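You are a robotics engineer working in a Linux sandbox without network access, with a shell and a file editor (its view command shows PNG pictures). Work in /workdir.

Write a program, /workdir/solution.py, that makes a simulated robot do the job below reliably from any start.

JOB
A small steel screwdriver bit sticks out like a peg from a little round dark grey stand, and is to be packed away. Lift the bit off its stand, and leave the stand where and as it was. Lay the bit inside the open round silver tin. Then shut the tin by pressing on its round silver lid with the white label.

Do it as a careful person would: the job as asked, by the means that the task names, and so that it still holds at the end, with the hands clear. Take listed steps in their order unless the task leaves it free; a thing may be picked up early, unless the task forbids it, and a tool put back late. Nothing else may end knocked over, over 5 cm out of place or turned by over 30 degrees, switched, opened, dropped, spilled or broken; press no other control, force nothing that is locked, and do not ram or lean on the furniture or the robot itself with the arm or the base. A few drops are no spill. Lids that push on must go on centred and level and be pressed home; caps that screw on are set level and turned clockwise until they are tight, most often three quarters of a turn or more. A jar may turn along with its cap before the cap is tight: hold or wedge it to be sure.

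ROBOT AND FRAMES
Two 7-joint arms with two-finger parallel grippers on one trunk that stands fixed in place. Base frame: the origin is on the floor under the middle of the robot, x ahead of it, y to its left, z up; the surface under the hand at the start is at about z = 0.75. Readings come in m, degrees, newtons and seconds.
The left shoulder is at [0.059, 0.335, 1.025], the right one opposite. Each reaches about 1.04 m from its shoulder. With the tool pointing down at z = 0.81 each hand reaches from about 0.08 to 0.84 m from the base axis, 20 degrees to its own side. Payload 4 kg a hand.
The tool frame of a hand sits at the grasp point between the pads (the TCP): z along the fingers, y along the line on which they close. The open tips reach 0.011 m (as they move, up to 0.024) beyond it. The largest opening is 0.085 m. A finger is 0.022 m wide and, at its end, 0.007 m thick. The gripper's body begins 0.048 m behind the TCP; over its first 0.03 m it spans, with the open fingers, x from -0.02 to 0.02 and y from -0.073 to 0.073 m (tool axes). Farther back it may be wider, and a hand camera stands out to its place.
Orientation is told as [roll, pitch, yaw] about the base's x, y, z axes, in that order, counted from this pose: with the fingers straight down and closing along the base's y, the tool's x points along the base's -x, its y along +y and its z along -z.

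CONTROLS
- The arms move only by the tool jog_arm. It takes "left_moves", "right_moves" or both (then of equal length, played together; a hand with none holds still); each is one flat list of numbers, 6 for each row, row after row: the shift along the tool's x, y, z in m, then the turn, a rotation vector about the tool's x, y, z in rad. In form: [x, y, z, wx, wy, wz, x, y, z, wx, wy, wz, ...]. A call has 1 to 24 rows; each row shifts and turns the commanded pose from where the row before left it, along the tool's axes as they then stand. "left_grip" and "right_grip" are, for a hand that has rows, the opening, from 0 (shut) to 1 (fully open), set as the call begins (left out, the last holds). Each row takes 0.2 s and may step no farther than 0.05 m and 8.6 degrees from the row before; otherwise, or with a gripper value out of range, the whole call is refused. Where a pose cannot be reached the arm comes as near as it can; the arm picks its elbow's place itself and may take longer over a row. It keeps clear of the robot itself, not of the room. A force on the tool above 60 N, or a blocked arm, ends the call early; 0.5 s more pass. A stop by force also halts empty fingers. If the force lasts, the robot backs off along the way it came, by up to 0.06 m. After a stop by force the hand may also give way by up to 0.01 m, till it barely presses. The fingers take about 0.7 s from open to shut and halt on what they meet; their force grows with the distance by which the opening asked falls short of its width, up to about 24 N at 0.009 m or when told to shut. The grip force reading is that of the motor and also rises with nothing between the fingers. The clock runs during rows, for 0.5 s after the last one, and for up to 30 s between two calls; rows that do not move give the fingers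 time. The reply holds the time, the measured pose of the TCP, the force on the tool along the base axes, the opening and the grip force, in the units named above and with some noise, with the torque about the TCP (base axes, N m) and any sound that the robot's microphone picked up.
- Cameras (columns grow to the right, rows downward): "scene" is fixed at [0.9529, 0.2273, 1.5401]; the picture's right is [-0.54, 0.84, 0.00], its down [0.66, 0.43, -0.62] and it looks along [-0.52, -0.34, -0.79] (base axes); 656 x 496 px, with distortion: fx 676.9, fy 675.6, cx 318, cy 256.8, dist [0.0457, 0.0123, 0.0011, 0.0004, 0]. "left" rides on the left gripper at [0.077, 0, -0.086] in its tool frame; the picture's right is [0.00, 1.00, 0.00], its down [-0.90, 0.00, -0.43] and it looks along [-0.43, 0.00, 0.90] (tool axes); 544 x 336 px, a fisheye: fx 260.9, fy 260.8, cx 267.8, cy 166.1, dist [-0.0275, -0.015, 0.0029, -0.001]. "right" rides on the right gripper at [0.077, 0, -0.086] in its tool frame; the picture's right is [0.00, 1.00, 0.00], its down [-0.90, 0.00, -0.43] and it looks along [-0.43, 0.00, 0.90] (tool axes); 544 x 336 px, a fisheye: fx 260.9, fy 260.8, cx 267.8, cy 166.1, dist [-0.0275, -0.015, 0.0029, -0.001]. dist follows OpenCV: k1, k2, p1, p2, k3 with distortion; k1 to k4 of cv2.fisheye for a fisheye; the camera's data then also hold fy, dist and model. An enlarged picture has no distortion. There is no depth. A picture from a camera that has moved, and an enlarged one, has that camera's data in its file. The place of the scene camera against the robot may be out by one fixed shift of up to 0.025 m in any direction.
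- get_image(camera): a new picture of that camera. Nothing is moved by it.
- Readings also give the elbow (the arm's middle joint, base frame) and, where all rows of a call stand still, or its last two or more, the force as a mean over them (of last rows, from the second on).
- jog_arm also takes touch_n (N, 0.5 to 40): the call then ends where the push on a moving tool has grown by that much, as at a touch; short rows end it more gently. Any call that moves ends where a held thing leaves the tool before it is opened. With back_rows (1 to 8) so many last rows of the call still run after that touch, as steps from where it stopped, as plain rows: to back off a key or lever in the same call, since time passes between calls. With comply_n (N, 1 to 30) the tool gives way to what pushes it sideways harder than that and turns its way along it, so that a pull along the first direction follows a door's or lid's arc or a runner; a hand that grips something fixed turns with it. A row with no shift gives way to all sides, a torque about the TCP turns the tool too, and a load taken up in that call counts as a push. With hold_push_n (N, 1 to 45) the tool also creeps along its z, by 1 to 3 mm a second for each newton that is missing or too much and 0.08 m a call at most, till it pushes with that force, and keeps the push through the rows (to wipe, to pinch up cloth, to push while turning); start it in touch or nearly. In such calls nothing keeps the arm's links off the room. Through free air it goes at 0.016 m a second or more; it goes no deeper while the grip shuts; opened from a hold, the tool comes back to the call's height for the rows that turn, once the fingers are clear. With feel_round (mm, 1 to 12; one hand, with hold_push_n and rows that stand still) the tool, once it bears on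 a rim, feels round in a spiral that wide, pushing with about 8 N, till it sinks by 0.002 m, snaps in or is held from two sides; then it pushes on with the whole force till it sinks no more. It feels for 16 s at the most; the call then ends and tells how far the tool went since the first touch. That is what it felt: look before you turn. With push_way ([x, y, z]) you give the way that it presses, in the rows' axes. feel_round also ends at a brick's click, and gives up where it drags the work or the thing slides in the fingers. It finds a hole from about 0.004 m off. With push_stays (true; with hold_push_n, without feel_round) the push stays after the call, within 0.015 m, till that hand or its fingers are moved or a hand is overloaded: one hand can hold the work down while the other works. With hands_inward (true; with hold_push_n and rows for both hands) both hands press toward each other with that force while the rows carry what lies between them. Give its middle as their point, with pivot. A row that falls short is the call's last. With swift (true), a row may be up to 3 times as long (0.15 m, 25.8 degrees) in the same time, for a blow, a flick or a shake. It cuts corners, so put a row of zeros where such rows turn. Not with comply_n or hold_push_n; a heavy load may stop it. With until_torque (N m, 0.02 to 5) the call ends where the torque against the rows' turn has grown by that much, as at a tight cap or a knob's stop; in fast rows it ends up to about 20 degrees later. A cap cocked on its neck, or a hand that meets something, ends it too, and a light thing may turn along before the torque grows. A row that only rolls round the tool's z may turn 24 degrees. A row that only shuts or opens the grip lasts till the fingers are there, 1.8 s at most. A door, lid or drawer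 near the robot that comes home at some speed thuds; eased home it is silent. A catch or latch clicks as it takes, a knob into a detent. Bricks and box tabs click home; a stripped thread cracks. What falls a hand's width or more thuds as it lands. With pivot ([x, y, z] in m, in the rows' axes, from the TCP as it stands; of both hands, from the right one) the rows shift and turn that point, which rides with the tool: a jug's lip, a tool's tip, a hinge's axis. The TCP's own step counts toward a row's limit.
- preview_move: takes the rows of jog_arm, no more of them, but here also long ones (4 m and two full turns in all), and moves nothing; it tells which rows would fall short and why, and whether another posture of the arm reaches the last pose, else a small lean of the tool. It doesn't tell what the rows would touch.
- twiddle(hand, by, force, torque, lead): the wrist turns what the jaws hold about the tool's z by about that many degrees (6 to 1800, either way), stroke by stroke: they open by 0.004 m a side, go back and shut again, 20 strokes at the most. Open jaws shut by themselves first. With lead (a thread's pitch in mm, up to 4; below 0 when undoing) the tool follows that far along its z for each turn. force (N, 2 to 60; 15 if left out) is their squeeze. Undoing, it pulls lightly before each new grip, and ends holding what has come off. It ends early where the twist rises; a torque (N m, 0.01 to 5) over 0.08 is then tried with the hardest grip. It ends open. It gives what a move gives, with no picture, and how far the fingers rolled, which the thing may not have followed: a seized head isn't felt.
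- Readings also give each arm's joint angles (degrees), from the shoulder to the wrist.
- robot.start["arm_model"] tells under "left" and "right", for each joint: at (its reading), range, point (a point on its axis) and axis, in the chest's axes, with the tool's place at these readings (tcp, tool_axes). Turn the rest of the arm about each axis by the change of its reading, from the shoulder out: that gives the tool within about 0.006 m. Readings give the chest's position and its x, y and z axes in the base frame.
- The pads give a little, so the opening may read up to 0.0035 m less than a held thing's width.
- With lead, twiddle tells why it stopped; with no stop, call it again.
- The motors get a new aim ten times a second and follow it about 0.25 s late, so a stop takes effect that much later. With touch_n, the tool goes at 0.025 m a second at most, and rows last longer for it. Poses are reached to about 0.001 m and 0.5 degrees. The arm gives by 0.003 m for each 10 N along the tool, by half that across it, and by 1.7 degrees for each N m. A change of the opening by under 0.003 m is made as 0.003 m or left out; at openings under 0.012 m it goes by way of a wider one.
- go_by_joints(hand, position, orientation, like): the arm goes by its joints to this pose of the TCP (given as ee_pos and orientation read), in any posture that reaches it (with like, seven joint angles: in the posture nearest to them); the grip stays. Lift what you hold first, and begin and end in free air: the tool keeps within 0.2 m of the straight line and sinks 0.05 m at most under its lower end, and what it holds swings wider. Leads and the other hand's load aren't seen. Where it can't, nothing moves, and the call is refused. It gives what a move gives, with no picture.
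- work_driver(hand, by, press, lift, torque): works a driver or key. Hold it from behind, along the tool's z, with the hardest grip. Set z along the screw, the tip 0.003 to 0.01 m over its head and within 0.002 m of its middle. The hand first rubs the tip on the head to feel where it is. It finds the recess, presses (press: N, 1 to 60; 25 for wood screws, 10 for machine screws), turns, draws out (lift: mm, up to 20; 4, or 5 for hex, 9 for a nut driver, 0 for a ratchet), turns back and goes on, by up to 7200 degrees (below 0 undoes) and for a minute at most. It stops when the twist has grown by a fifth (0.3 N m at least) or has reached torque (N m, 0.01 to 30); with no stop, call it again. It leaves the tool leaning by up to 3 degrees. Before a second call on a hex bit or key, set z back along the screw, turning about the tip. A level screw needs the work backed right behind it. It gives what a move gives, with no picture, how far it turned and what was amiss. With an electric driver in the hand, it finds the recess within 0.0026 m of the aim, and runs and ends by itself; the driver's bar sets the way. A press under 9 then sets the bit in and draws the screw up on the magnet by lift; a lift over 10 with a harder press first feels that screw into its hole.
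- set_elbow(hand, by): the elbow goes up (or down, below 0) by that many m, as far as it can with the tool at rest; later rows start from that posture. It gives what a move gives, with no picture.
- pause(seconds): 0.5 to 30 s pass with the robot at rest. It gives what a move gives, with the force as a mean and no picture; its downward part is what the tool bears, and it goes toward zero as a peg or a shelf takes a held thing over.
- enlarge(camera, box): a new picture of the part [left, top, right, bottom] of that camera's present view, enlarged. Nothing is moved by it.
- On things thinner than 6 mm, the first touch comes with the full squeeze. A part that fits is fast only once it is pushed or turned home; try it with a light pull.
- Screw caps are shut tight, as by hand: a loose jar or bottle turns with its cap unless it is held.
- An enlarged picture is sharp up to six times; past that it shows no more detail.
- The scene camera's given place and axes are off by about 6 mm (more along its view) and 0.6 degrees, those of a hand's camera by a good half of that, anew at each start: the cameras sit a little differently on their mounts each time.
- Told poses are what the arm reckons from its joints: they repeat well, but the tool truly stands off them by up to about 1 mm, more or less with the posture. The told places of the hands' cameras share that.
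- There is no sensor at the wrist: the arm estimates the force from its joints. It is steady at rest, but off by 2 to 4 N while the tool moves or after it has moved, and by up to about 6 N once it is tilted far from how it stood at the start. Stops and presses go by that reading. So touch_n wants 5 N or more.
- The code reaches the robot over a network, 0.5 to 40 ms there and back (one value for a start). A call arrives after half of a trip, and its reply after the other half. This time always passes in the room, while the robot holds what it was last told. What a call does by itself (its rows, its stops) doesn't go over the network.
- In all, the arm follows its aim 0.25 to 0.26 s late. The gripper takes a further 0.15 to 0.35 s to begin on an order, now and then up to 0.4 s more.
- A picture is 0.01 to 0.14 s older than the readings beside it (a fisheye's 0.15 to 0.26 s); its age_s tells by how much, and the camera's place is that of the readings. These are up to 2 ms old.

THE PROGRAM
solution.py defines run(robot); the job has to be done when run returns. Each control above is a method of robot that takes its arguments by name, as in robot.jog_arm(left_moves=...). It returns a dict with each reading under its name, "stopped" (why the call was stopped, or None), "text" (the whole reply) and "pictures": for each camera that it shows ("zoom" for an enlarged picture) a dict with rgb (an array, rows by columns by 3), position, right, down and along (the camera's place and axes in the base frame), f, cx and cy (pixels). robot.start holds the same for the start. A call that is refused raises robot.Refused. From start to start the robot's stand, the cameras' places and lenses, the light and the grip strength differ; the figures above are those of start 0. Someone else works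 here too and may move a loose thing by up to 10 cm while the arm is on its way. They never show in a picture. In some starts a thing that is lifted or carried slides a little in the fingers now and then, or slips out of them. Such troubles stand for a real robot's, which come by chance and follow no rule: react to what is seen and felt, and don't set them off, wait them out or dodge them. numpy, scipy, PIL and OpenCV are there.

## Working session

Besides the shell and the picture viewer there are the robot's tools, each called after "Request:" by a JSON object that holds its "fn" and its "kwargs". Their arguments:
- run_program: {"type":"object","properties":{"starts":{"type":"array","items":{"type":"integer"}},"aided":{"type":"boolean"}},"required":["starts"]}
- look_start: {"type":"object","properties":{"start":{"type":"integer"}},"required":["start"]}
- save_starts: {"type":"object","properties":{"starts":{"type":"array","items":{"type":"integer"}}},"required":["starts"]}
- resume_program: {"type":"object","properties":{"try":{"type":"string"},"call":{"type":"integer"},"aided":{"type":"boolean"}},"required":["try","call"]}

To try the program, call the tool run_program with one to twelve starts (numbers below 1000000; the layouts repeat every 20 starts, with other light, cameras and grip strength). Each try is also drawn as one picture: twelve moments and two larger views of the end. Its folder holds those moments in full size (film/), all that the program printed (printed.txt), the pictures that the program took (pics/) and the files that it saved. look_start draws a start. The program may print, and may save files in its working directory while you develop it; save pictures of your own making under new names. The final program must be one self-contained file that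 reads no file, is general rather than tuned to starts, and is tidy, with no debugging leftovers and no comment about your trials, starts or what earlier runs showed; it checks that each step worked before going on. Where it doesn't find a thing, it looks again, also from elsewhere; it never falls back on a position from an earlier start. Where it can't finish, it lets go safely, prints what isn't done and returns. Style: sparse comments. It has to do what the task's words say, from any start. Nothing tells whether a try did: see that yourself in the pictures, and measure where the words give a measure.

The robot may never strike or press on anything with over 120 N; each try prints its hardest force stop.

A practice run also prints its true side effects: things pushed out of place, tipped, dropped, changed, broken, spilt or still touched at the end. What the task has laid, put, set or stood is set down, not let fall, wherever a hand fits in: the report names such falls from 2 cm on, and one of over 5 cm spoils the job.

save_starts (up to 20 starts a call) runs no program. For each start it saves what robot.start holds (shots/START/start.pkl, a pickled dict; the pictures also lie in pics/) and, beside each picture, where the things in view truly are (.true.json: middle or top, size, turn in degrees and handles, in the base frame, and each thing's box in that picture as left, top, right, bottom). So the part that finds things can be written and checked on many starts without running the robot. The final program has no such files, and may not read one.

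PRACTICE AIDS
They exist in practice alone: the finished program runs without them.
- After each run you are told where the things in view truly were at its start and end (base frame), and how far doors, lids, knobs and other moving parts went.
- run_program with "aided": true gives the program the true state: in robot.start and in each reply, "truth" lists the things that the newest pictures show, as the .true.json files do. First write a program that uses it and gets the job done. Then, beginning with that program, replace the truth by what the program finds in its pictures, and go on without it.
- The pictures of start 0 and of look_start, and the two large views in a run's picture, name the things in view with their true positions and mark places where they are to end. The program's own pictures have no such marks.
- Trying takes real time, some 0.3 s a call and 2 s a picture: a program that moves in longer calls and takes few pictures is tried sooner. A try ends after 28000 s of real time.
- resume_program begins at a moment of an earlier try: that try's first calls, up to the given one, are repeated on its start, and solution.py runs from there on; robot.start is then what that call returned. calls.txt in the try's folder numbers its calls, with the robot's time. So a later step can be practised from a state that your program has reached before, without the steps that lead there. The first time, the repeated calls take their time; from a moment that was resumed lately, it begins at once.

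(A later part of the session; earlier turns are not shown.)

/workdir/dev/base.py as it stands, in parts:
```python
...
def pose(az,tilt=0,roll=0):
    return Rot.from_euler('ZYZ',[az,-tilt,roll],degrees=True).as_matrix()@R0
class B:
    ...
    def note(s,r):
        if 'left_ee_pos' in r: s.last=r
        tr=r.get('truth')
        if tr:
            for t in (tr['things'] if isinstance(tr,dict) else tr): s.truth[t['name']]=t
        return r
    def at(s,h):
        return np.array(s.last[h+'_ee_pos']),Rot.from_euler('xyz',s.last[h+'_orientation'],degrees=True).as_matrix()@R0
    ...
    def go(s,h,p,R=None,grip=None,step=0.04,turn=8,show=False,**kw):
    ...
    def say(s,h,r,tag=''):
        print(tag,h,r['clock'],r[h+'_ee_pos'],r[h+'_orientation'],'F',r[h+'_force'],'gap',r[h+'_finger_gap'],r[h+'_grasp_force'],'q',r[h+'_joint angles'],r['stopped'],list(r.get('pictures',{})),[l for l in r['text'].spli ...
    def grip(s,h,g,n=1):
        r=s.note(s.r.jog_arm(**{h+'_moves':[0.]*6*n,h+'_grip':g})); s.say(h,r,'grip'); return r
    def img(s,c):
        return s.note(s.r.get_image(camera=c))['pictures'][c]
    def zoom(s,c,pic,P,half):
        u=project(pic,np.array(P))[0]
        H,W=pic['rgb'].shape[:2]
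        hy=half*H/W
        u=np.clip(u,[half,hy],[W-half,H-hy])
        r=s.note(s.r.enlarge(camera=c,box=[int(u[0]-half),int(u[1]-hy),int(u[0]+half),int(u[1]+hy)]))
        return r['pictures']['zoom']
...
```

```bash
cd /workdir; ls runs/002_start1 runs/002_start1/pics; cut -c1-900 runs/002_start1/printed.txt | head -40; cat runs/002_start1/calls.txt | cut -c1-200
cat > dev/mont.py <<'E'
import sys,glob
from PIL import Image,ImageDraw
def mont(files,out,cols=3,w=656):
    ims=[]
    for f in files:
        im=Image.open(f).convert('RGB');im=im.resize((w,int(im.height*w/im.width)),Image.LANCZOS)
        ImageDraw.Draw(im).text((3,3),'/'.join(f.split('/')[-3:]),fill=(0,255,0));ims.append(im)
    rows=[ims[i:i+cols] for i in range(0,len(ims),cols)]
    W=Image.new('RGB',(w*cols,sum(max(i.height for i in r) for r in rows)));y=0
    for r in rows:
        for k,i in enumerate(r):W.paste(i,(k*w,y))
        y+=max(i.height for i in r)
    W.save(out)
if __name__=='__main__':
    mont(sys.argv[4:],sys.argv[1],int(sys.argv[2]),int(sys.argv[3]))
E
python3 dev/mont.py pics/m1.png 4 480 runs/002_start1/pics/*zoom*.png; python3 dev/mont.py pics/m2.png 3 544 runs/002_start1/pics/*right*.png runs/002_start1/pics/*left*.png
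```

```text
runs/002_start1:
calls.txt
film
film.png
pics
printed.txt
solution.py

runs/002_start1/pics:
000_left.json
000_left.png
000_right.json
000_right.png
000_scene.json
000_scene.png
001_zoom.json
001_zoom.png
002_zoom.json
002_zoom.png
003_zoom.json
003_zoom.png
005_right.json
005_right.png
006_zoom.json
006_zoom.png
008_right.json
008_right.png
009_zoom.json
009_zoom.png
013_right.json
013_right.png
014_zoom.json
014_zoom.png
016_right.json
016_right.png
017_zoom.json
017_zoom.png
021_left.json
021_left.png
022_zoom.json
022_zoom.png
025_left.json
025_left.png
026_zoom.json
026_zoom.png
028_left.json
028_left.png
029_zoom.json
029_zoom.png
[{'name': 'bit stand', 'centre': [0.875, -0.15, 0.758], 'size': [0.028, 0.028, 0.016], 'yaw': -90.0, 'tilt': 0, 'foot_top_z': [0.75, 0.766]}, {'name': 'cross bit', 'centre': [0.875, -0.15, 0.771], 'size': [0.004, 0.005, 0.026], 'yaw': -90.0, 'tilt': 0, 'foot_top_z': [0.758, 0.784]}, {'name': 'spares tin', 'centre': [0.68, 0.02, 0.761], 'size': [0.064, 0.064, 0.022], 'yaw': -90.0, 'tilt': 0, 'foot_top_z': [0.75, 0.772]}, {'name': 'tin lid', 'centre': [0.64, 0.13, 0.754], 'size': [0.069, 0.067, 0.008], 'yaw': -90.0, 'tilt': 0, 'foot_top_z': [0.75, 0.758]}, {'name': 'lens cap', 'centre': [0.833, 0.267, 0.822], 'size': [0.09, 0.09, 0.008], 'yaw': -78.0, 'tilt': 90, 'foot_top_z': [0.777, 0.867]}, {'name': 'precision screwdriver', 'centre': [0.69, 0.084, 0.757], 'size': [0.019, 0.019, 0.12], 'yaw': 83.0, 'tilt': 92, 'foot_top_z': [0.743, 0.771]}, {'name': 'focus ring', 'centre': [0.842, 0.269,
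{'position': array([ 1.0173, -0.4606,  1.3966]), 'right': array([0.6609, 0.7504, 0.    ]), 'down': array([ 0.5257, -0.463 , -0.7136]), 'along': array([-0.5355,  0.4716, -0.7006]), 'f': 3355.1, 'cx': -363.1, 'cy': -933.9, 'age_s': 0.066, 'rgb': (502, 656, 3)}
{'position': array([ 1.0173, -0.4606,  1.3966]), 'right': array([0.6609, 0.7504, 0.    ]), 'down': array([ 0.5257, -0.463 , -0.7136]), 'along': array([-0.5355,  0.4716, -0.7006]), 'f': 3342.3, 'cx': -206.9, 'cy': 42.2, 'age_s': 0.096, 'rgb': (502, 656, 3)}
{'position': array([ 1.0173, -0.4606,  1.3966]), 'right': array([0.6609, 0.7504, 0.    ]), 'down': array([ 0.5257, -0.463 , -0.7136]), 'along': array([-0.5355,  0.4716, -0.7006]), 'f': 3352.5, 'cx': -366.8, 'cy': 301.7, 'age_s': 0.059, 'rgb': (502, 656, 3)}
go [ 0.815 -0.16   0.858] right 3.1 [0.8155, -0.1599, 0.8577] [-0.1, -29.8, 13.1] F [-0.4, 1.0, -1.1] gap 0.0853 0.0 q [-4.5, 61.1, -41.8, 62.0, 54.1, 42.7, 149.7] None [] ["right joints allow a turn about the tool's z of: [360.0, -30.0]"]
clock: 3.1
left_ee_pos: [0.5243, 0.2794, 1.0001]
left_orientation: [0.0, -0.1, 0.0]
left_force: [0.8, 0.5, -0.4]
left_ft_torque: [-0.11, 0.08, 0.01]
left_finger_gap: 0.0853
left_grasp_force: 0.1
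left_joint angles: [-26.4, 33.7, -55.0, 83.7, 27.8, 76.9, 149.8]
left_elbow: [0.262, 0.439, 1.378]
right_ee_pos: [0.8155, -0.1599, 0.8577]
right_orientation: [-0.1, -29.8, 13.1]
right_force: [-0.4, 1.0, -1.1]
right_ft_torque: [0.02, -0.21, -0.14]
right_finger_gap: 0.0853
right_grasp_force: 0.0
right_joint angles: [-4.5, 61.1, -41.8, 62.0, 54.1, 42.7, 149.7]
right_elbow: [0.4247, -0.3658, 1.2321]
right joints allow a turn about the tool's z of: [360.0, -30.0]
chest position: [0.0001, -0.0, 1.025]
chest axes: [[1.0, 0.0001, 0.0], [-0.0001, 1.0, 0.0], [0.0, 0.0, 1.0]]
{'position': array([ 0.7082, -0.1852,  0.8933]), 'right': array([-0.2277,  0.9738, -0.002 ]), 'down': array([0.554 , 0.1313, 0.8221]), 'along': array([ 0.8008,  0.1861, -0.5694]), 'f': 1542.5, 'cx': 301.4, 'cy': 382.1, 'age_s': 0.241, 'rgb': (544, 544, 3)}
go [ 0.845 -0.155  0.818] right 4.6 [0.8444, -0.1552, 0.818] [0.0, -30.2, 13.0] F [0.6, 1.4, -1.0] gap 0.034 0.0 q [-2.5, 67.2, -41.0, 55.1, 54.8, 41.7, 152.0] None [] ["right joints allow a turn about the tool's z of: [360.0, -30.0]"]
go [ 0.815 -0.16   0.858] right 6.0 [0.8144, -0.1599, 0.8582] [0.2, -29.8, 13.0] F [0.6, 1.0, 0.6] gap 0.0853 0.1 q [-4.6, 60.8, -41.7, 62.3, 53.6, 42.4, 149.9] None [] ["right joints allow a turn about the tool's z of: [360.0, -30.0]"]
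go [0.68  0.02  0.841] right 7.8 [0.681, 0.021, 0.8402] [0.0, -0.5, -0.2] F [-0.3, 0.2, -0.3] gap 0.0853 0.0 q [23.9, 73.9, -40.4, 20.8, 38.8, 89.6, 142.6] None [] ["right joints allow a turn about the tool's z of: [320.0, -30.0]"]
go [0.68  0.02  0.841] right 10.8 [0.6804, 0.0198, 0.8422] [-0.4, -0.1, -90.0] F [1.0, 0.1, 0.2] gap 0.0853 0.0 q [24.9, 74.2, -35.6, 18.0, 34.0, 91.4, 54.7] None [] ["right joints allow a turn about the tool's z of: [230.0, -120.0]"]
go [ 0.45 -0.25  0.95] right 14.0 [0.45, -0.2506, 0.9487] [0.1, 0.0, 0.1] F [0.4, 0.2, -0.4] gap 0.0853 0.1 q [-34.3, 37.1, -72.4, 102.3, 37.8, 69.6, 131.0] None [] ["right joints allow a turn about the tool's z of: [350.0, -80.0]"]
go [0.64  0.13  0.834] left 16.7 [0.6399, 0.1305, 0.835] [-0.1, -0.1, 0.0] F [0.6, -0.6, -1.2] gap 0.0853 0.1 q [0.9, 59.2, -43.3, 63.3, 38.6, 70.8, 138.6] None [] ["left joints allow a turn about the tool's z of: [40.0, -360.0]"]
go [0.64  0.13  0.834] left 20.4 [0.6402, 0.1295, 0.8328] [0.2, 0.0, 90.0] F [2.5, -0.9, 0.4] gap 0.0853 0.1 q [8.5, 54.8, -23.5, 63.3, 20.8, 66.0, 58.6] None [] ["left joints allow a turn about the tool's z of: [130.0, -270.0]"]
go [0.64  0.13  0.794] left 21.3 [0.6396, 0.131, 0.7944] [-0.1, -0.1, 90.0] F [0.3, 0.6, -1.1] gap 0.0853 0.0 q [8.7, 57.2, -22.5, 65.8, 21.8, 60.9, 57.7] None [] ["left joints allow a turn about the tool's z of: [130.0, -270.0]"]
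go [0.64  0.13  0.904] left 23.2 [0.6402, 0.1299, 0.903] [-0.1, -0.1, 90.0] F [1.1, 1.5, -1.7] gap 0.0853 0.1 q [8.8, 50.5, -24.1, 58.5, 19.3, 74.4, 59.9] None [] ["left joints allow a turn about the tool's z of: [130.0, -270.0]"]
1 0.0 s enlarge
2 0.1 s enlarge
3 0.1 s enlarge
4 3.1 s jog_arm
5 3.1 s get_image
6 3.2 s enlarge
7 4.6 s jog_arm
8 4.6 s get_image
9 4.6 s enlarge
10 6.0 s jog_arm
11 7.8 s jog_arm
12 7.8 s get_image
13 7.9 s enlarge
14 10.8 s jog_arm
15 10.8 s get_image
16 10.8 s enlarge
17 14.0 s jog_arm
18 16.7 s jog_arm
19 16.7 s get_image
20 16.7 s enlarge
21 20.4 s jog_arm
22 20.4 s get_image
23 20.4 s enlarge
24 21.3 s jog_arm
25 21.3 s get_image
26 21.3 s enlarge
27 23.2 s jog_arm
```

View /workdir/pics/m1.png

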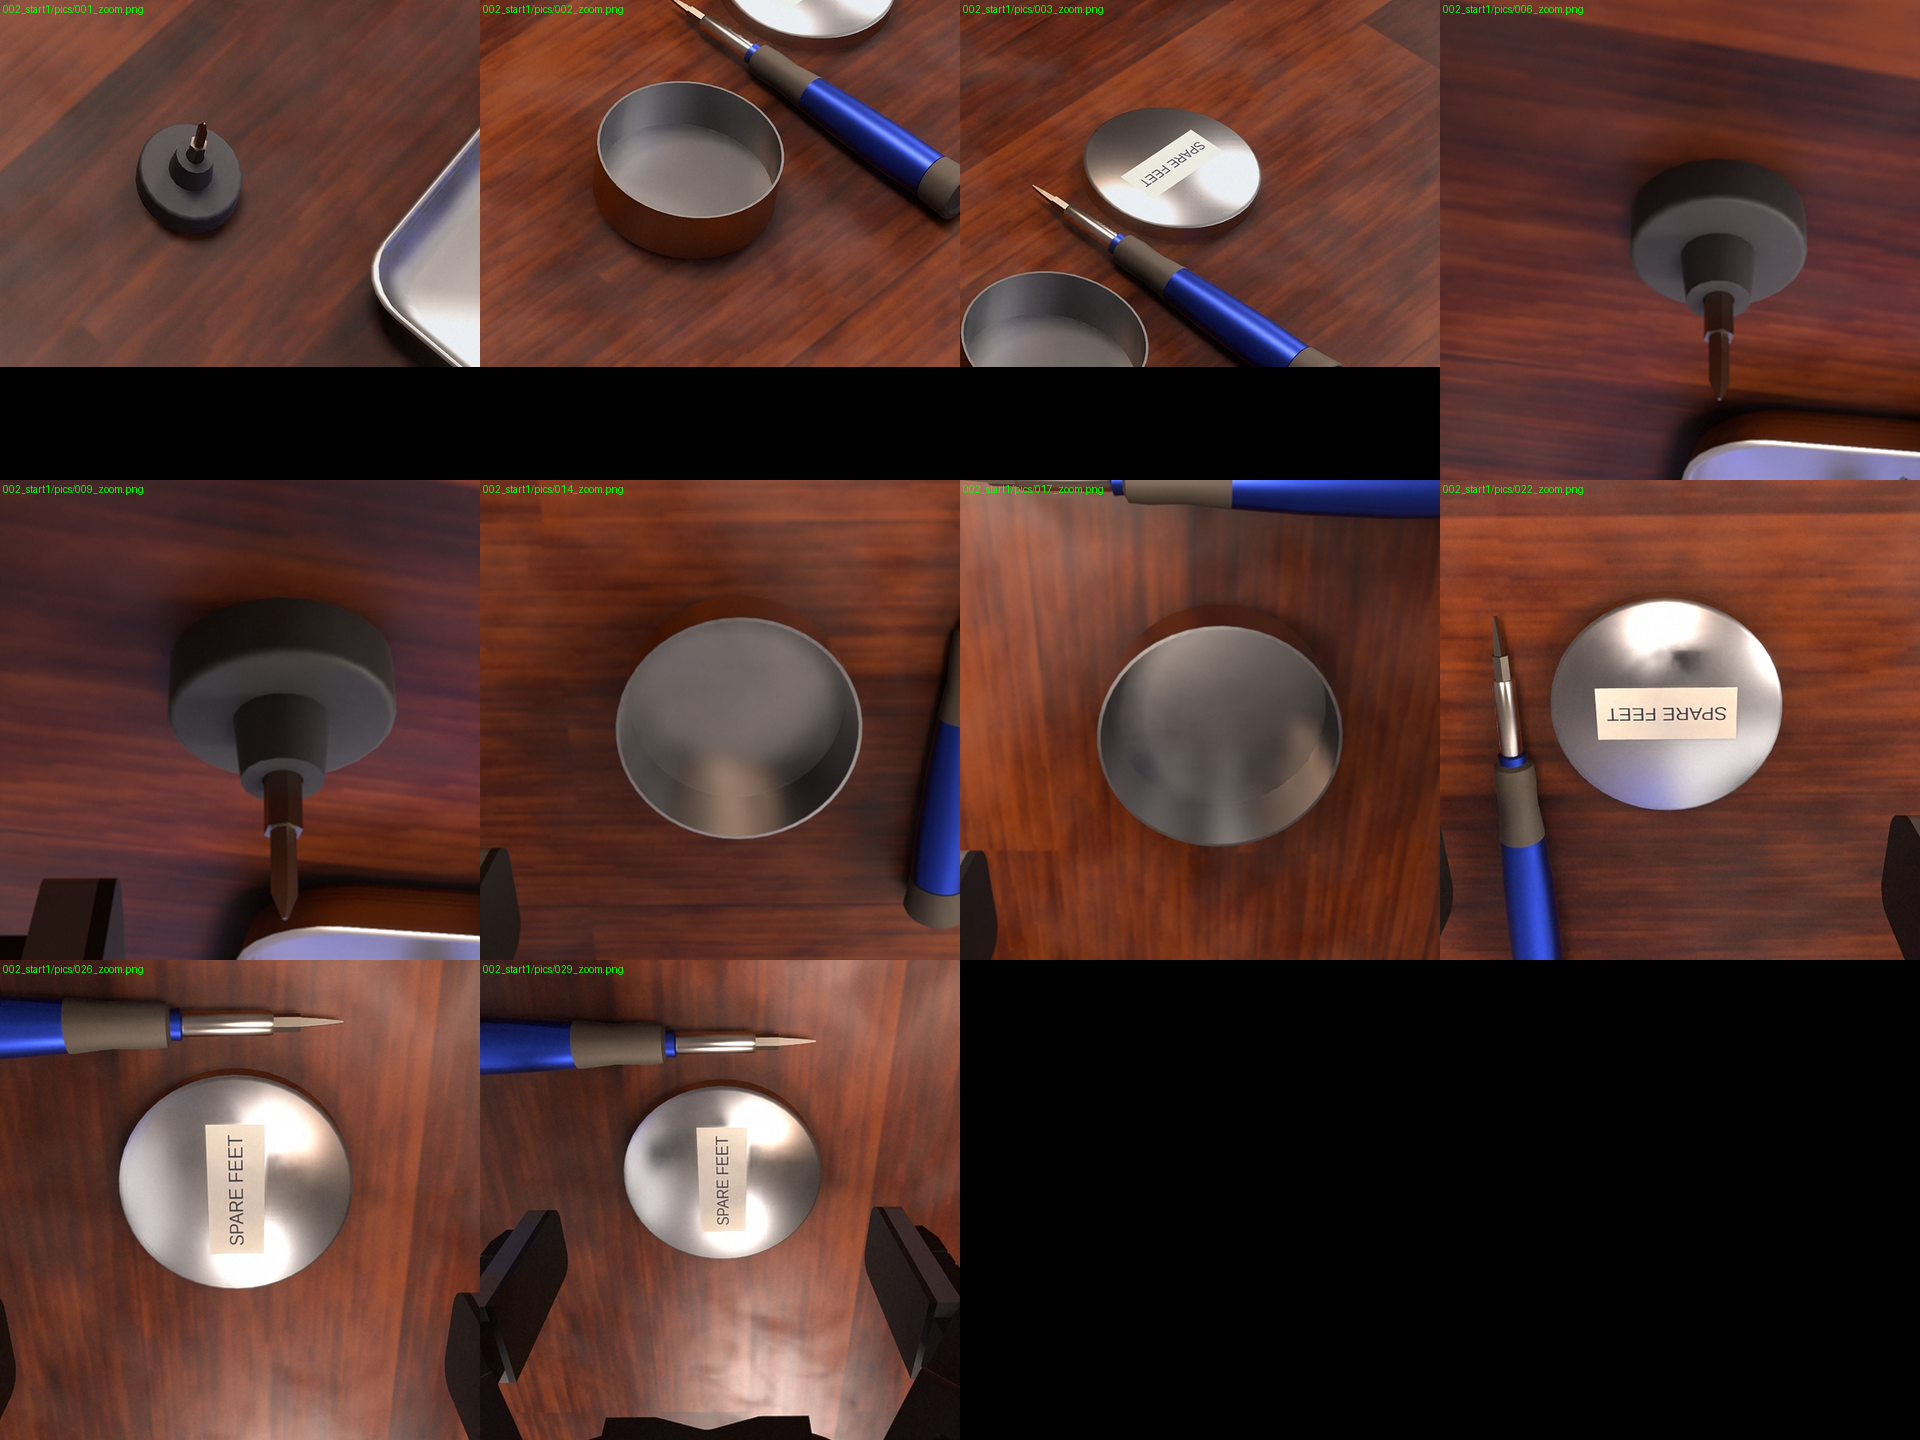

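View /workdir/pics/m2.png

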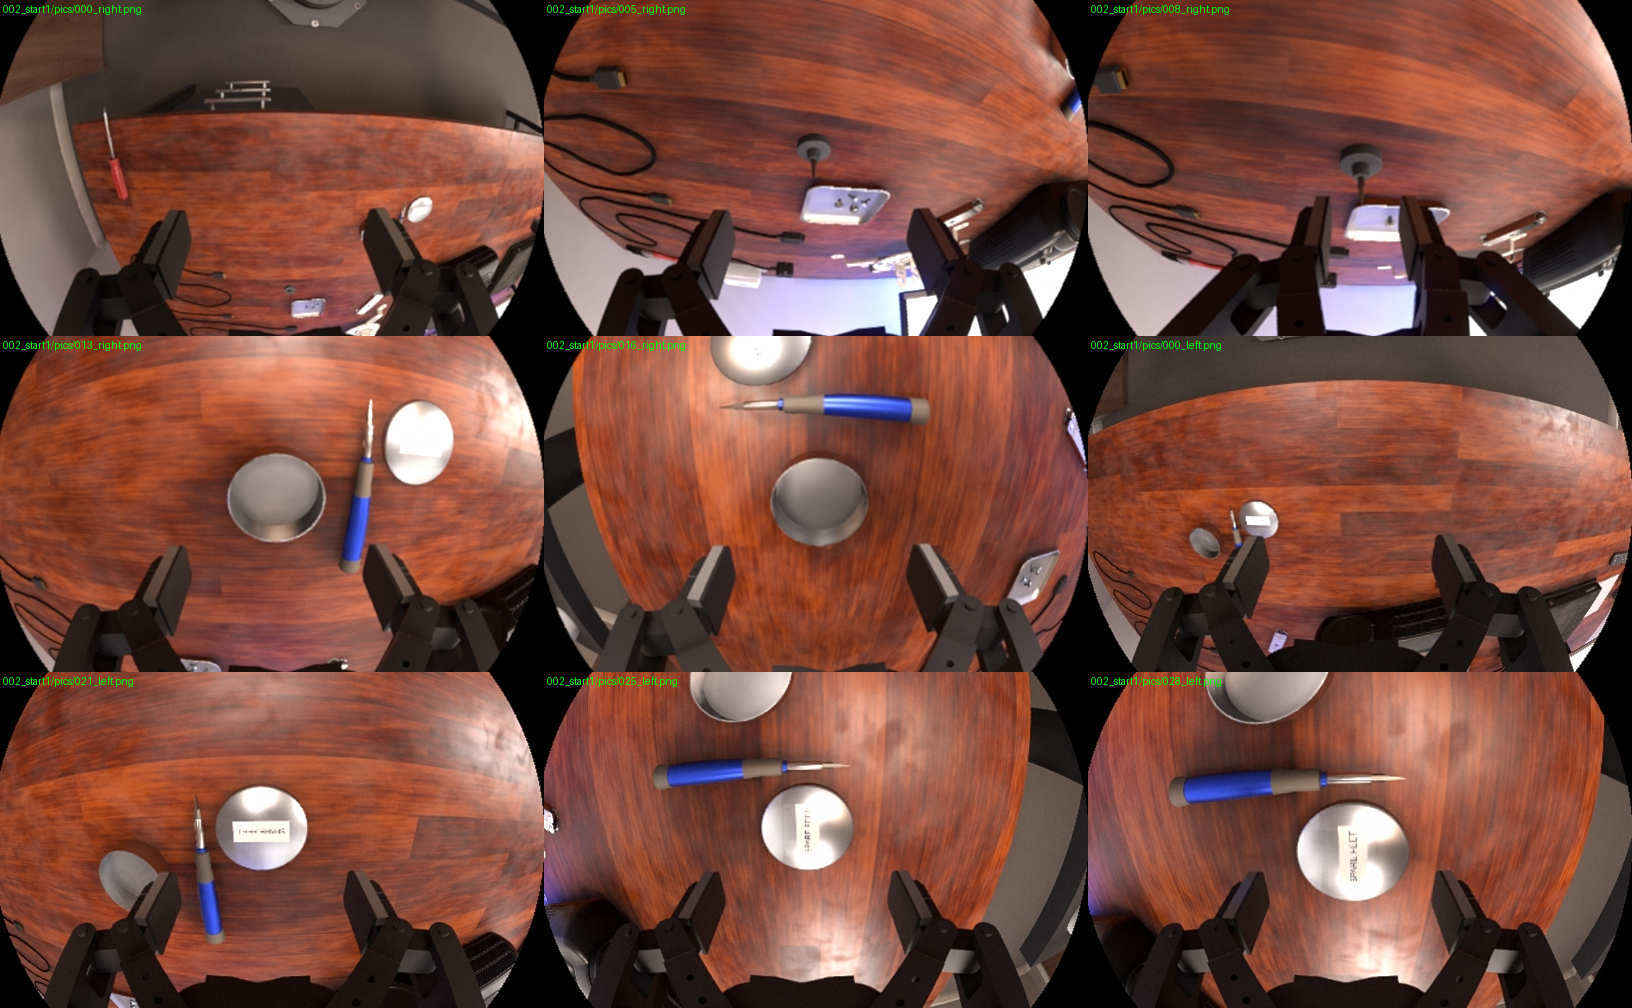

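```bash
cd /workdir; sed -i "s/not l.startswith(('left_','right_','chest','clock'))/not l.startswith(('left','right','chest','clock'))/" dev/base.py
cat >> dev/base.py <<'E'
def tip(g):
    return 0.011+np.sqrt(0.0571**2-(0.0375-(0.085-g)/2)**2)-0.0435
def fine(b,h,p,R,**kw):
    b.go(h,p,R,**kw)
    for i in range(2):
        if np.linalg.norm(b.at(h)[0]-p)<0.0004:break
        b.go(h,p,R)
def tr(b,*names):
    for n in names:
        t=b.truth[n];print('   TRUE',n,t['centre'],t['yaw'],t['tilt'],t['foot_top_z'])
E
cat dev/base.py > solution.py; cat >> solution.py <<'E'
def run(robot):
    b=B(robot)
    S=np.array(b.truth['bit stand']['centre']);T=np.array(b.truth['spares tin']['centre']);L=np.array(b.truth['tin lid']['centre'])
    sc=robot.start['pictures']['scene']
    h='right'
    R=pose(0,32)
    E=np.array([S[0],S[1],0.7715])
    G=E-R[:,2]*tip(0.004)
    b.go(h,G-R[:,2]*0.06+[0,0,0.02],R,grip=0.25)
    p=b.img(h); tr(b,'bit stand','cross bit')
    fine(b,h,G-R[:,2]*0.03,R)
    fine(b,h,G,R)
    p=b.img(h); b.zoom(h,p,S+[0,0,0.012],60); b.zoom('scene',sc,S,54)
    b.grip(h,0)
    p=b.img(h); b.zoom(h,p,S+[0,0,0.012],60); b.zoom('scene',sc,S,54);tr(b,'bit stand','cross bit')
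    for dz in (0.003,0.006,0.012):
        b.go(h,G+[0,0,dz],R,step=0.001)
        p=b.img(h);tr(b,'bit stand','cross bit')
    b.go(h,G+[0,0,0.03],R,step=0.005)
    p=b.img(h); b.zoom(h,p,S+[0,0,0.025],60); b.zoom('scene',sc,S,54);tr(b,'bit stand','cross bit')
    az=30
    M=np.array([T[0]-0.0,T[1]-0.0,0.80])
    R1=pose(az,30,-90)
    b.go(h,(M+E+[0,0,0.03])/2-R1[:,2]*tip(0.004),R1,step=0.02)
    R2=pose(az,30,-179)
    b.go(h,M-R2[:,2]*tip(0.004),R2,step=0.02)
    p=b.img(h); b.zoom(h,p,T,90); b.zoom('scene',sc,T,54);tr(b,'spares tin','cross bit')
    M[2]=0.762
    b.go(h,M-R2[:,2]*tip(0.004),R2,step=0.005)
    p=b.img(h); b.zoom(h,p,T,90); b.zoom('scene',sc,T,54);tr(b,'spares tin','cross bit')
    M[2]=0.754
    b.go(h,M-R2[:,2]*tip(0.004),R2,step=0.0005,touch_n=5)
    p=b.img(h); b.zoom(h,p,T,90); b.zoom('scene',sc,T,54);tr(b,'spares tin','cross bit')
    b.grip(h,0.2,4)
    p=b.img(h); b.zoom(h,p,T,90);tr(b,'spares tin','cross bit')
    M[2]=0.83
    b.go(h,M-R2[:,2]*tip(0.004),R2,step=0.01)
    p=b.img(h); b.zoom(h,p,T,90); b.zoom('scene',sc,T,54);tr(b,'spares tin','cross bit')
    b.go(h,[0.5,-0.25,0.95],pose(0,0,-90))
    h='left'
    R=pose(90)
    b.go(h,L+[0,0,0.08],R)
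    p=b.img(h);tr(b,'tin lid')
    L=np.array(b.truth['tin lid']['centre']);T=np.array(b.truth['spares tin']['centre'])
    G=np.array([L[0],L[1],0.751+tip(0.067)])
    fine(b,h,G,R,step=0.01)
    b.grip(h,0.062/0.085)
    p=b.img(h);b.zoom(h,p,L,130); b.zoom('scene',sc,L,54);tr(b,'tin lid')
    b.go(h,G+[0,0,0.032],R,step=0.005)
    p=b.img(h);tr(b,'tin lid')
    Lh=np.array(b.truth['tin lid']['centre'])-b.at(h)[0]
    P=np.array([T[0]-Lh[0],T[1]-Lh[1],G[2]+0.028])
    fine(b,h,P,R,step=0.01)
    p=b.img(h);b.zoom(h,p,T+[0,0,0.02],130); b.zoom('scene',sc,T,54);tr(b,'tin lid','spares tin')
    for i in range(7):
        b.go(h,b.at(h)[0]-[0,0,0.003],R,step=0.0005,touch_n=15)
        p=b.img(h);tr(b,'tin lid','spares tin')
        if b.last[h+'_force'][2]>20:break
    b.zoom('scene',sc,T,54)
    b.grip(h,1,3)
    b.go(h,b.at(h)[0]+[0,0,0.04],R)
    p=b.img(h);tr(b,'tin lid','spares tin');b.zoom('scene',sc,T,54)
    b.grip(h,0.1,4)
    b.go(h,[T[0],T[1],0.78+tip(0.008)],R)
    b.go(h,[T[0],T[1],0.77+tip(0.008)],R,step=0.001,touch_n=6)
    for f in (15,30,45):
        r=b.note(robot.jog_arm(left_moves=[0.]*60,hold_push_n=f));b.say(h,r,'push')
        p=b.img(h);tr(b,'tin lid','spares tin')
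    b.go(h,b.at(h)[0]+[0,0,0.06],R)
    p=b.img(h);tr(b,'tin lid','spares tin');b.zoom('scene',sc,T,54)
E
```

```text
(no output)
```

Request:
{"fn": "run_program", "kwargs": {"starts": [1], "aided": true}}

```text
start 1: the program ran to its end; ended at 76 s after 92 calls; force stops 0; side effects: bit stand tipped; bit stand was pushed out of place; picture: runs/003_start1/film.png
truly, at the start (base frame, m): bit stand middle [0.875, -0.15, 0.758], turned -90.0 degrees; cross bit middle [0.875, -0.15, 0.771], turned -90.0 degrees; spares tin middle [0.68, 0.02, 0.761], turned -90.0 degrees; tin lid middle [0.64, 0.13, 0.754], turned -90.0 degrees; lens cap middle [0.833, 0.267, 0.822], turned -78.0 degrees; precision screwdriver middle [0.69, 0.084, 0.757], turned 83.0 degrees; focus ring middle [0.842, 0.269, 0.822], turned to 20.0 degrees (shut 0.0, open 120.0); tilt foot middle [0.876, 0.344, 0.857], turned -77.0 degrees
truly, at the end (base frame, m): bit stand middle [0.688, 0.011, 0.764], turned 141.0 degrees; cross bit middle [0.678, 0.006, 0.758], turned 143.0 degrees; spares tin middle [0.68, 0.023, 0.761], turned -88.0 degrees; tin lid middle [0.677, 0.024, 0.775], turned -87.0 degrees; precision screwdriver middle [0.69, 0.084, 0.757], turned 83.0 degrees; flat bit middle [0.625, 0.084, 0.755], turned 83.0 degrees; lens cap middle [0.833, 0.267, 0.822], turned -78.0 degrees; mounting screw middle [0.943, -0.091, 0.758], turned 49.0 degrees; mounting screw middle [0.951, -0.072, 0.758], turned -86.0 degrees; focus ring middle [0.842, 0.269, 0.822], turned to 20.0 degrees (shut 0.0, open 120.0); mounting screw middle [0.969, -0.08, 0.758], turned -130.0 degrees; mounting screw middle [0.96, -0.1, 0.758], turned -21.0 degrees; outer pliers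 handle middle [0.979, 0.085, 0.756], turned to -0.0 degrees (shut 0.0, open 172.0); screw dish middle [0.965, -0.095, 0.756], turned -86.0 degrees; cross-head screwdriver middle [0.504, -0.5, 0.761], turned -90.0 degrees; inner pliers handle middle [0.985, 0.098, 0.756], turned to -0.0 degrees (shut 0.0, open 172.0)
truly, parts that move: focus ring turns from 0 (shut) to 120 (open) degrees: 20 at the start, 20 to 20 on the way, 20 at the end; outer pliers handle turns from 0 (shut) to 172 (open) degrees: -0 at the start, -0 to -0 on the way, -0 at the end; inner pliers handle turns from 0 (shut) to 172 (open) degrees: -0 at the start, -0 to -0 on the way, -0 at the end; pliers jaw turns from 0 (shut) to 25 (open) degrees: 0 at the start, 0 to 0 on the way, 0 at the end
1.6, -0.6] gap 0.0853 0.0 q [21.1, 70.3, -21.0, 36.2, 20.4, 76.2, 56.3] None [] []
go [0.6799 0.0208 0.8244] left 61.6 [0.6786, 0.0203, 0.8166] [0.3, -0.3, 90.0] F [0.7, 1.4, 0.2] gap 0.0853 0.0 q [21.3, 68.2, -21.1, 34.8, 20.0, 79.5, 56.6] None [] []
   TRUE tin lid [0.678, 0.024, 0.775] -89.0 11 [0.762, 0.788]
   TRUE spares tin [0.681, 0.02, 0.761] -89.0 0 [0.75, 0.772]
grip left 64.0 [0.6785, 0.0203, 0.8168] [0.3, -0.3, 90.0] F [0.5, 0.0, 0.0] gap 0.0082 0.1 q [21.3, 68.2, -21.1, 34.7, 20.0, 79.6, 56.6] None [] []
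go [0.679  0.021  0.8046] left 64.7 [0.6791, 0.0214, 0.8052] [0.2, 0.4, 90.0] F [-0.6, 1.5, -0.3] gap 0.0082 0.0 q [20.6, 68.4, -21.3, 36.6, 19.8, 77.2, 56.7] None [] []
go [0.679  0.021  0.7946] left 66.5 [0.6793, 0.0209, 0.8052] [-0.5, 0.3, 90.0] F [-0.4, 1.9, 2.2] gap 0.0082 0.0 q [20.7, 67.9, -21.1, 37.9, 20.0, 75.9, 56.2] stopped in row 6 (left hand): the force on the tool changed by as much as was asked; the commanded pose now lies on the row's line, as far along as the tool got [] ["stopped in row 6 (left hand): the force on the tool changed by as much as was asked; the commanded pose now lies on the row's line, as far along as the tool got"]
push left 69.0 [0.6816, 0.0191, 0.8024] [-0.8, 0.5, 90.0] F [1.2, -0.8, 13.1] gap 0.0085 0.2 q [20.7, 68.2, -21.0, 37.7, 20.1, 75.4, 56.2] None [] []
   TRUE tin lid [0.678, 0.022, 0.774] -86.0 9 [0.763, 0.784]
   TRUE spares tin [0.682, 0.02, 0.761] -89.0 0 [0.75, 0.772]
push left 72.0 [0.6848, 0.0182, 0.8009] [-1.4, 0.8, 89.8] F [-1.3, 0.9, 29.5] gap 0.0071 1.7 q [20.7, 68.4, -21.0, 37.6, 20.1, 74.7, 56.5] None [] []
   TRUE tin lid [0.679, 0.021, 0.773] -86.0 8 [0.763, 0.783]
   TRUE spares tin [0.683, 0.019, 0.761] -88.0 0 [0.749, 0.772]
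push left 74.6 [0.6869, 0.0164, 0.7999] [-1.8, 1.3, 89.8] F [-2.9, 1.4, 44.6] gap 0.0082 3.6 q [20.5, 68.4, -21.1, 37.8, 20.0, 73.8, 56.6] None [] []
   TRUE tin lid [0.682, 0.019, 0.772] -85.0 7 [0.763, 0.782]
   TRUE spares tin [0.685, 0.018, 0.76] -88.0 0 [0.749, 0.772]
go [0.6869 0.0164 0.8599] left 75.6 [0.6801, 0.0205, 0.8208] [1.9, -1.4, 89.8] F [2.5, 0.0, -1.5] gap 0.0082 0.2 q [22.5, 70.8, -20.3, 27.7, 19.5, 85.5, 58.3] stopped in row 2 (left hand): the held thing left the tool; the commanded pose is now the measured one [] ['stopped in row 2 (left hand): the held thing left the tool; the commanded pose is now the measured one']
   TRUE tin lid [0.677, 0.024, 0.775] -87.0 10 [0.763, 0.787]
   TRUE spares tin [0.68, 0.023, 0.761] -88.0 0 [0.75, 0.772]
```

```bash
cd /workdir; cut -c1-260 runs/003_start1/printed.txt | head -75;  python3 dev/mont.py pics/m1.png 5 390 runs/003_start1/pics/*zoom*.png
```

```text
go [ 0.8302 -0.15    0.8632] right 3.0 [0.8298, -0.1503, 0.8631] [0.0, -31.8, 0.0] F [-0.6, 0.5, -0.5] gap 0.0218 0.0 q [2.6, 60.7, -34.9, 58.4, 56.8, 44.9, 132.3] None [] []
   TRUE bit stand [0.875, -0.15, 0.758] -90.0 0 [0.75, 0.766]
   TRUE cross bit [0.875, -0.15, 0.771] -90.0 0 [0.758, 0.784]
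go [ 0.8461 -0.15    0.8177] right 4.0 [0.8464, -0.1499, 0.8181] [0.1, -32.0, 0.0] F [1.2, 1.5, -1.2] gap 0.0218 0.0 q [3.6, 65.7, -33.0, 55.4, 58.1, 41.9, 131.8] None [] []
go [ 0.8461 -0.15    0.8177] right 4.7 [0.8465, -0.1498, 0.8176] [0.1, -32.0, -0.1] F [1.1, 1.6, -0.9] gap 0.0218 0.1 q [3.7, 65.7, -33.0, 55.3, 58.1, 41.9, 131.8] None [] []
go [ 0.8461 -0.15    0.8177] right 5.4 [0.8459, -0.151, 0.8177] [0.1, -32.0, -0.1] F [1.4, 1.7, -0.7] gap 0.0218 0.0 q [3.5, 65.6, -32.9, 55.6, 58.2, 41.7, 131.7] None [] []
go [ 0.862  -0.15    0.7923] right 6.2 [0.862, -0.1492, 0.7915] [-0.3, -32.1, 0.1] F [-0.3, 0.9, -0.8] gap 0.0218 0.0 q [4.7, 69.7, -32.5, 50.7, 58.3, 41.6, 133.3] None [] []
go [ 0.862  -0.15    0.7923] right 7.0 [0.8614, -0.1499, 0.7931] [-0.3, -32.2, 0.1] F [-0.2, 1.0, -0.4] gap 0.0218 0.1 q [4.5, 69.4, -32.4, 51.1, 58.3, 41.4, 133.1] None [] []
go [ 0.862  -0.15    0.7923] right 7.7 [0.8628, -0.1502, 0.7917] [0.1, -31.8, -0.2] F [-0.3, 1.3, -0.7] gap 0.0218 0.0 q [4.3, 70.0, -33.0, 50.1, 57.7, 42.1, 134.2] None [] []
grip right 9.1 [0.8628, -0.1502, 0.7919] [0.1, -31.8, -0.2] F [-0.1, 1.2, -0.5] gap 0.0041 33.8 q [4.3, 69.9, -33.0, 50.1, 57.7, 42.0, 134.2] None [] []
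   TRUE bit stand [0.875, -0.15, 0.758] -90.0 0 [0.75, 0.766]
   TRUE cross bit [0.875, -0.15, 0.771] -90.0 1 [0.758, 0.785]
go [ 0.862  -0.15    0.7953] right 10.4 [0.862, -0.1501, 0.7962] [0.4, -32.1, 0.1] F [-0.3, 0.7, -0.3] gap 0.0041 33.9 q [4.0, 69.3, -33.2, 51.0, 57.8, 41.4, 134.2] None [] []
   TRUE bit stand [0.874, -0.15, 0.763] -89.0 0 [0.754, 0.771]
   TRUE cross bit [0.874, -0.15, 0.776] -89.0 1 [0.763, 0.789]
go [ 0.862  -0.15    0.7983] right 11.6 [0.8617, -0.1497, 0.7973] [-0.1, -31.7, -0.2] F [-0.2, 0.5, -0.2] gap 0.0041 34.2 q [4.5, 69.5, -33.1, 50.0, 57.4, 42.8, 134.4] None [] []
   TRUE bit stand [0.874, -0.15, 0.764] -90.0 0 [0.755, 0.772]
   TRUE cross bit [0.874, -0.15, 0.777] -90.0 0 [0.764, 0.79]
go [ 0.862  -0.15    0.8043] right 13.7 [0.8625, -0.1497, 0.8045] [0.0, -32.2, 0.1] F [-0.6, -0.2, -0.5] gap 0.0041 33.9 q [3.8, 69.1, -34.8, 50.5, 59.3, 43.0, 133.9] None [] []
   TRUE bit stand [0.875, -0.15, 0.771] -90.0 0 [0.763, 0.779]
   TRUE cross bit [0.875, -0.15, 0.784] -90.0 1 [0.771, 0.797]
go [ 0.862  -0.15    0.8223] right 15.2 [0.8625, -0.1498, 0.8229] [0.0, -32.2, 0.1] F [-0.6, 0.2, -1.7] gap 0.0041 34.4 q [3.6, 67.8, -35.5, 50.2, 58.4, 44.6, 135.1] None [] []
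   TRUE bit stand [0.875, -0.15, 0.789] -90.0 0 [0.781, 0.798]
   TRUE cross bit [0.875, -0.15, 0.802] -90.0 1 [0.789, 0.815]
go [ 0.7669 -0.0711  0.822 ] right 17.6 [0.7661, -0.0716, 0.8219] [30.0, -0.1, -60.0] F [-0.4, 1.2, -1.8] gap 0.0041 33.5 q [2.5, 59.0, -32.1, 69.7, 39.7, 30.3, 76.5] None [] []
go [0.6694 0.0139 0.8212] right 20.5 [0.6694, 0.0137, 0.8218] [0.4, 30.1, -148.8] F [-0.3, 0.4, -1.1] gap 0.0041 33.8 q [26.8, 48.6, -3.8, 84.5, 6.8, 17.0, -3.5] None [] []
   TRUE spares tin [0.68, 0.02, 0.761] -90.0 0 [0.75, 0.772]
   TRUE cross bit [0.68, 0.02, 0.802] 121.0 62 [0.793, 0.81]
go [0.6694 0.0139 0.7832] right 22.6 [0.6706, 0.0145, 0.791] [0.6, 30.7, -149.1] F [-6.6, -2.7, 14.2] gap 0.0041 33.7 q [27.8, 51.5, -2.4, 85.6, 6.8, 12.3, -4.3] None [] []
   TRUE spares tin [0.68, 0.02, 0.761] -90.0 0 [0.75, 0.772]
   TRUE cross bit [0.682, 0.021, 0.772] 121.0 69 [0.765, 0.778]
go [0.6694 0.0139 0.7752] right 25.4 [0.6705, 0.0141, 0.7911] [0.9, 30.7, -149.0] F [-0.6, 0.7, 0.4] gap 0.0041 34.1 q [28.1, 51.4, -2.1, 85.6, 6.8, 12.3, -4.4] stopped in row 11 (right hand): the force on the tool changed by as much as was asked; the commande
   TRUE spares tin [0.68, 0.02, 0.761] -90.0 0 [0.75, 0.772]
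   TRUE cross bit [0.682, 0.02, 0.772] 120.0 71 [0.765, 0.778]
grip right 27.1 [0.6699, 0.014, 0.7906] [0.7, 29.6, -148.6] F [-0.6, 1.2, -1.0] gap 0.0167 0.0 q [27.4, 51.7, -3.1, 84.5, 6.9, 14.3, -3.7] None [] []
   TRUE spares tin [0.679, 0.021, 0.761] -90.0 0 [0.75, 0.772]
   TRUE cross bit [0.678, 0.016, 0.765] 125.0 93 [0.761, 0.768]
go [0.6694 0.0139 0.8512] right 29.1 [0.6699, 0.0143, 0.8516] [0.5, 30.1, -149.2] F [-0.4, 0.0, -1.3] gap 0.0167 0.2 q [27.1, 45.9, -3.7, 83.4, 6.5, 20.7, -3.7] None [] []
   TRUE spares tin [0.679, 0.021, 0.761] -90.0 0 [0.75, 0.772]
   TRUE cross bit [0.678, 0.016, 0.765] 125.0 93 [0.761, 0.768]
go [ 0.5  -0.25  0.95] right 31.6 [0.5002, -0.2508, 0.9505] [0.0, 0.2, -89.8] F [0.5, 1.3, 0.2] gap 0.0167 0.0 q [-11.3, 27.5, -31.5, 93.6, 15.4, 63.2, 66.0] None [] []
go [0.64  0.13  0.834] left 34.6 [0.6405, 0.1306, 0.8343] [0.0, -0.1, 90.1] F [2.6, 0.6, 0.3] gap 0.0853 0.1 q [8.5, 54.6, -23.3, 63.5, 20.8, 65.8, 58.5] None [] []
   TRUE tin lid [0.64, 0.13, 0.754] -90.0 0 [0.75, 0.758]
go [0.64  0.13  0.768] left 36.5 [0.6398, 0.1301, 0.7679] [0.0, 0.0, 89.9] F [0.8, 0.0, 0.9] gap 0.0853 0.2 q [8.9, 59.3, -22.0, 66.5, 22.3, 58.1, 57.4] None [] []
grip left 38.2 [0.6398, 0.1301, 0.768] [0.0, 0.0, 89.9] F [0.9, 0.0, 1.0] gap 0.0673 18.4 q [8.9, 59.3, -21.9, 66.5, 22.3, 58.1, 57.4] None [] []
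   TRUE tin lid [0.64, 0.13, 0.754] -90.0 0 [0.75, 0.758]
go [0.64 0.13 0.8 ] left 40.2 [0.6394, 0.13, 0.8009] [-0.1, 0.0, 89.9] F [0.5, 0.5, 0.0] gap 0.0673 18.4 q [8.7, 56.7, -22.6, 65.6, 21.5, 61.5, 58.0] None [] []
   TRUE tin lid [0.64, 0.13, 0.787] -90.0 0 [0.783, 0.791]
go [0.6784 0.021  0.796 ] left 43.4 [0.6795, 0.0206, 0.7959] [-0.1, 0.0, 89.9] F [1.2, 0.4, -0.5] gap 0.0673 18.5 q [20.8, 69.0, -21.3, 37.1, 20.5, 76.2, 56.3] None [] []
go [0.6784 0.021  0.796 ] left 44.1 [0.6784, 0.0213, 0.7955] [0.0, 0.0, 90.4] F [-0.8, 2.1, 0.1] gap 0.0673 18.4 q [20.7, 68.8, -21.2, 37.5, 20.4, 76.0, 55.7] None [] []
go [0.6784 0.021  0.796 ] left 44.8 [0.6779, 0.0208, 0.7963] [0.0, 0.0, 89.8] F [1.6, 0.1, -0.1] gap 0.0673 18.4 q [20.7, 68.7, -21.3, 37.5, 20.5, 76.0, 56.2] None [] []
   TRUE tin lid [0.679, 0.021, 0.782] -90.0 0 [0.778, 0.786]
   TRUE spares tin [0.679, 0.021, 0.761] -90.0 0 [0.75, 0.772]
go [0.6779 0.0208 0.7933] left 46.8 [0.6783, 0.0211, 0.7932] [0.0, 0.0, 89.9] F [1.1, 1.2, 0.4] gap 0.0673 18.4 q [20.7, 69.0, -21.3, 37.6, 20.5, 75.7, 56.2] None [] []
   TRUE tin lid [0.679, 0.021, 0.779] -90.0 0 [0.775, 0.783]
   TRUE spares tin [0.679, 0.021, 0.761] -90.0 0 [0.75, 0.772]
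go [0.6783 0.0211 0.7902] left 48.7 [0.6787, 0.0208, 0.7914] [-0.1, 0.1, 89.9] F [0.7, 0.2, 1.8] gap 0.0673 18.9 q [20.7, 69.0, -21.3, 37.8, 20.5, 75.4, 56.2] None [] []
   TRUE tin lid [0.679, 0.021, 0.777] -90.0 0 [0.773, 0.781]
   TRUE spares tin [0.679, 0.021, 0.761] -90.0 0 [0.75, 0.772]
go [0.6787 0.0208 0.7884] left 50.6 [0.6791, 0.0202, 0.7913] [0.1, -0.1, 90.4] F [1.1, 1.4, 4.3] gap 0.0673 18.9 q [20.9, 69.5, -21.1, 36.8, 20.4, 76.2, 55.8] None [] []
   TRUE tin lid [0.68, 0.02, 0.777] -89.0 0 [0.773, 0.781]
   TRUE spares tin [0.679, 0.021, 0.761] -90.0 0 [0.75, 0.772]
go [0.6791 0.0202 0.7883] left 52.5 [0.6791, 0.0202, 0.7907] [-0.3, 0.2, 89.9] F [-1.0, 2.0, 7.8] gap 0.0673 18.6 q [20.7, 69.0, -21.2, 38.0, 20.5, 74.9, 56.0] None [] []
   TRUE tin lid [0.68, 0.02, 0.776] -90.0 0 [0.772, 0.781]
   TRUE spares tin [0.68, 0.021, 0.761] -90.0 0 [0.75, 0.772]
go [0.6791 0.0202 0.7877] left 54.5 [0.6799, 0.0197, 0.7903] [-0.2, -0.1, 89.9] F [-1.6, 0.5, 9.4] gap 0.0673 18.9 q [21.0, 69.5, -21.1, 36.9, 20.5, 75.8, 56.2] None [] []
   TRUE tin lid [0.68, 0.02, 0.776] -90.0 1 [0.772, 0.781]
   TRUE spares tin [0.68, 0.02, 0.761] -89.0 0 [0.75, 0.772]
go [0.6799 0.0197 0.7873] left 56.4 [0.6804, 0.0196, 0.7884] [0.0, 0.2, 90.0] F [-0.5, 2.5, 11.2] gap 0.0673 18.8 q [20.8, 69.7, -21.2, 36.9, 20.3, 75.6, 56.3] None [] []
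   TRUE tin lid [0.681, 0.02, 0.775] -90.0 5 [0.768, 0.783]
   TRUE spares tin [0.681, 0.02, 0.761] -89.0 0 [0.75, 0.772]
go [0.6804 0.0196 0.7854] left 58.3 [0.68, 0.0202, 0.7836] [0.3, -0.4, 90.1] F [-1.0, 2.7, 9.1] gap 0.0677 18.1 q [21.1, 70.4, -21.0, 36.0, 20.5, 76.2, 56.3] None [] []
   TRUE tin lid [0.68, 0.021, 0.774] -90.0 9 [0.763, 0.785]
   TRUE spares tin [0.681, 0.02, 0.761] -89.0 0 [0.75, 0.772]
grip left 60.7 [0.6799, 0.0208, 0.7844] [0.3, -0.3, 90.1] F [-0.1, 1.6, -0.6] gap 0.0853 0.0 q [21.1, 70.3, -21.0, 36.2, 20.4, 76.2, 56.3] None [] []
```

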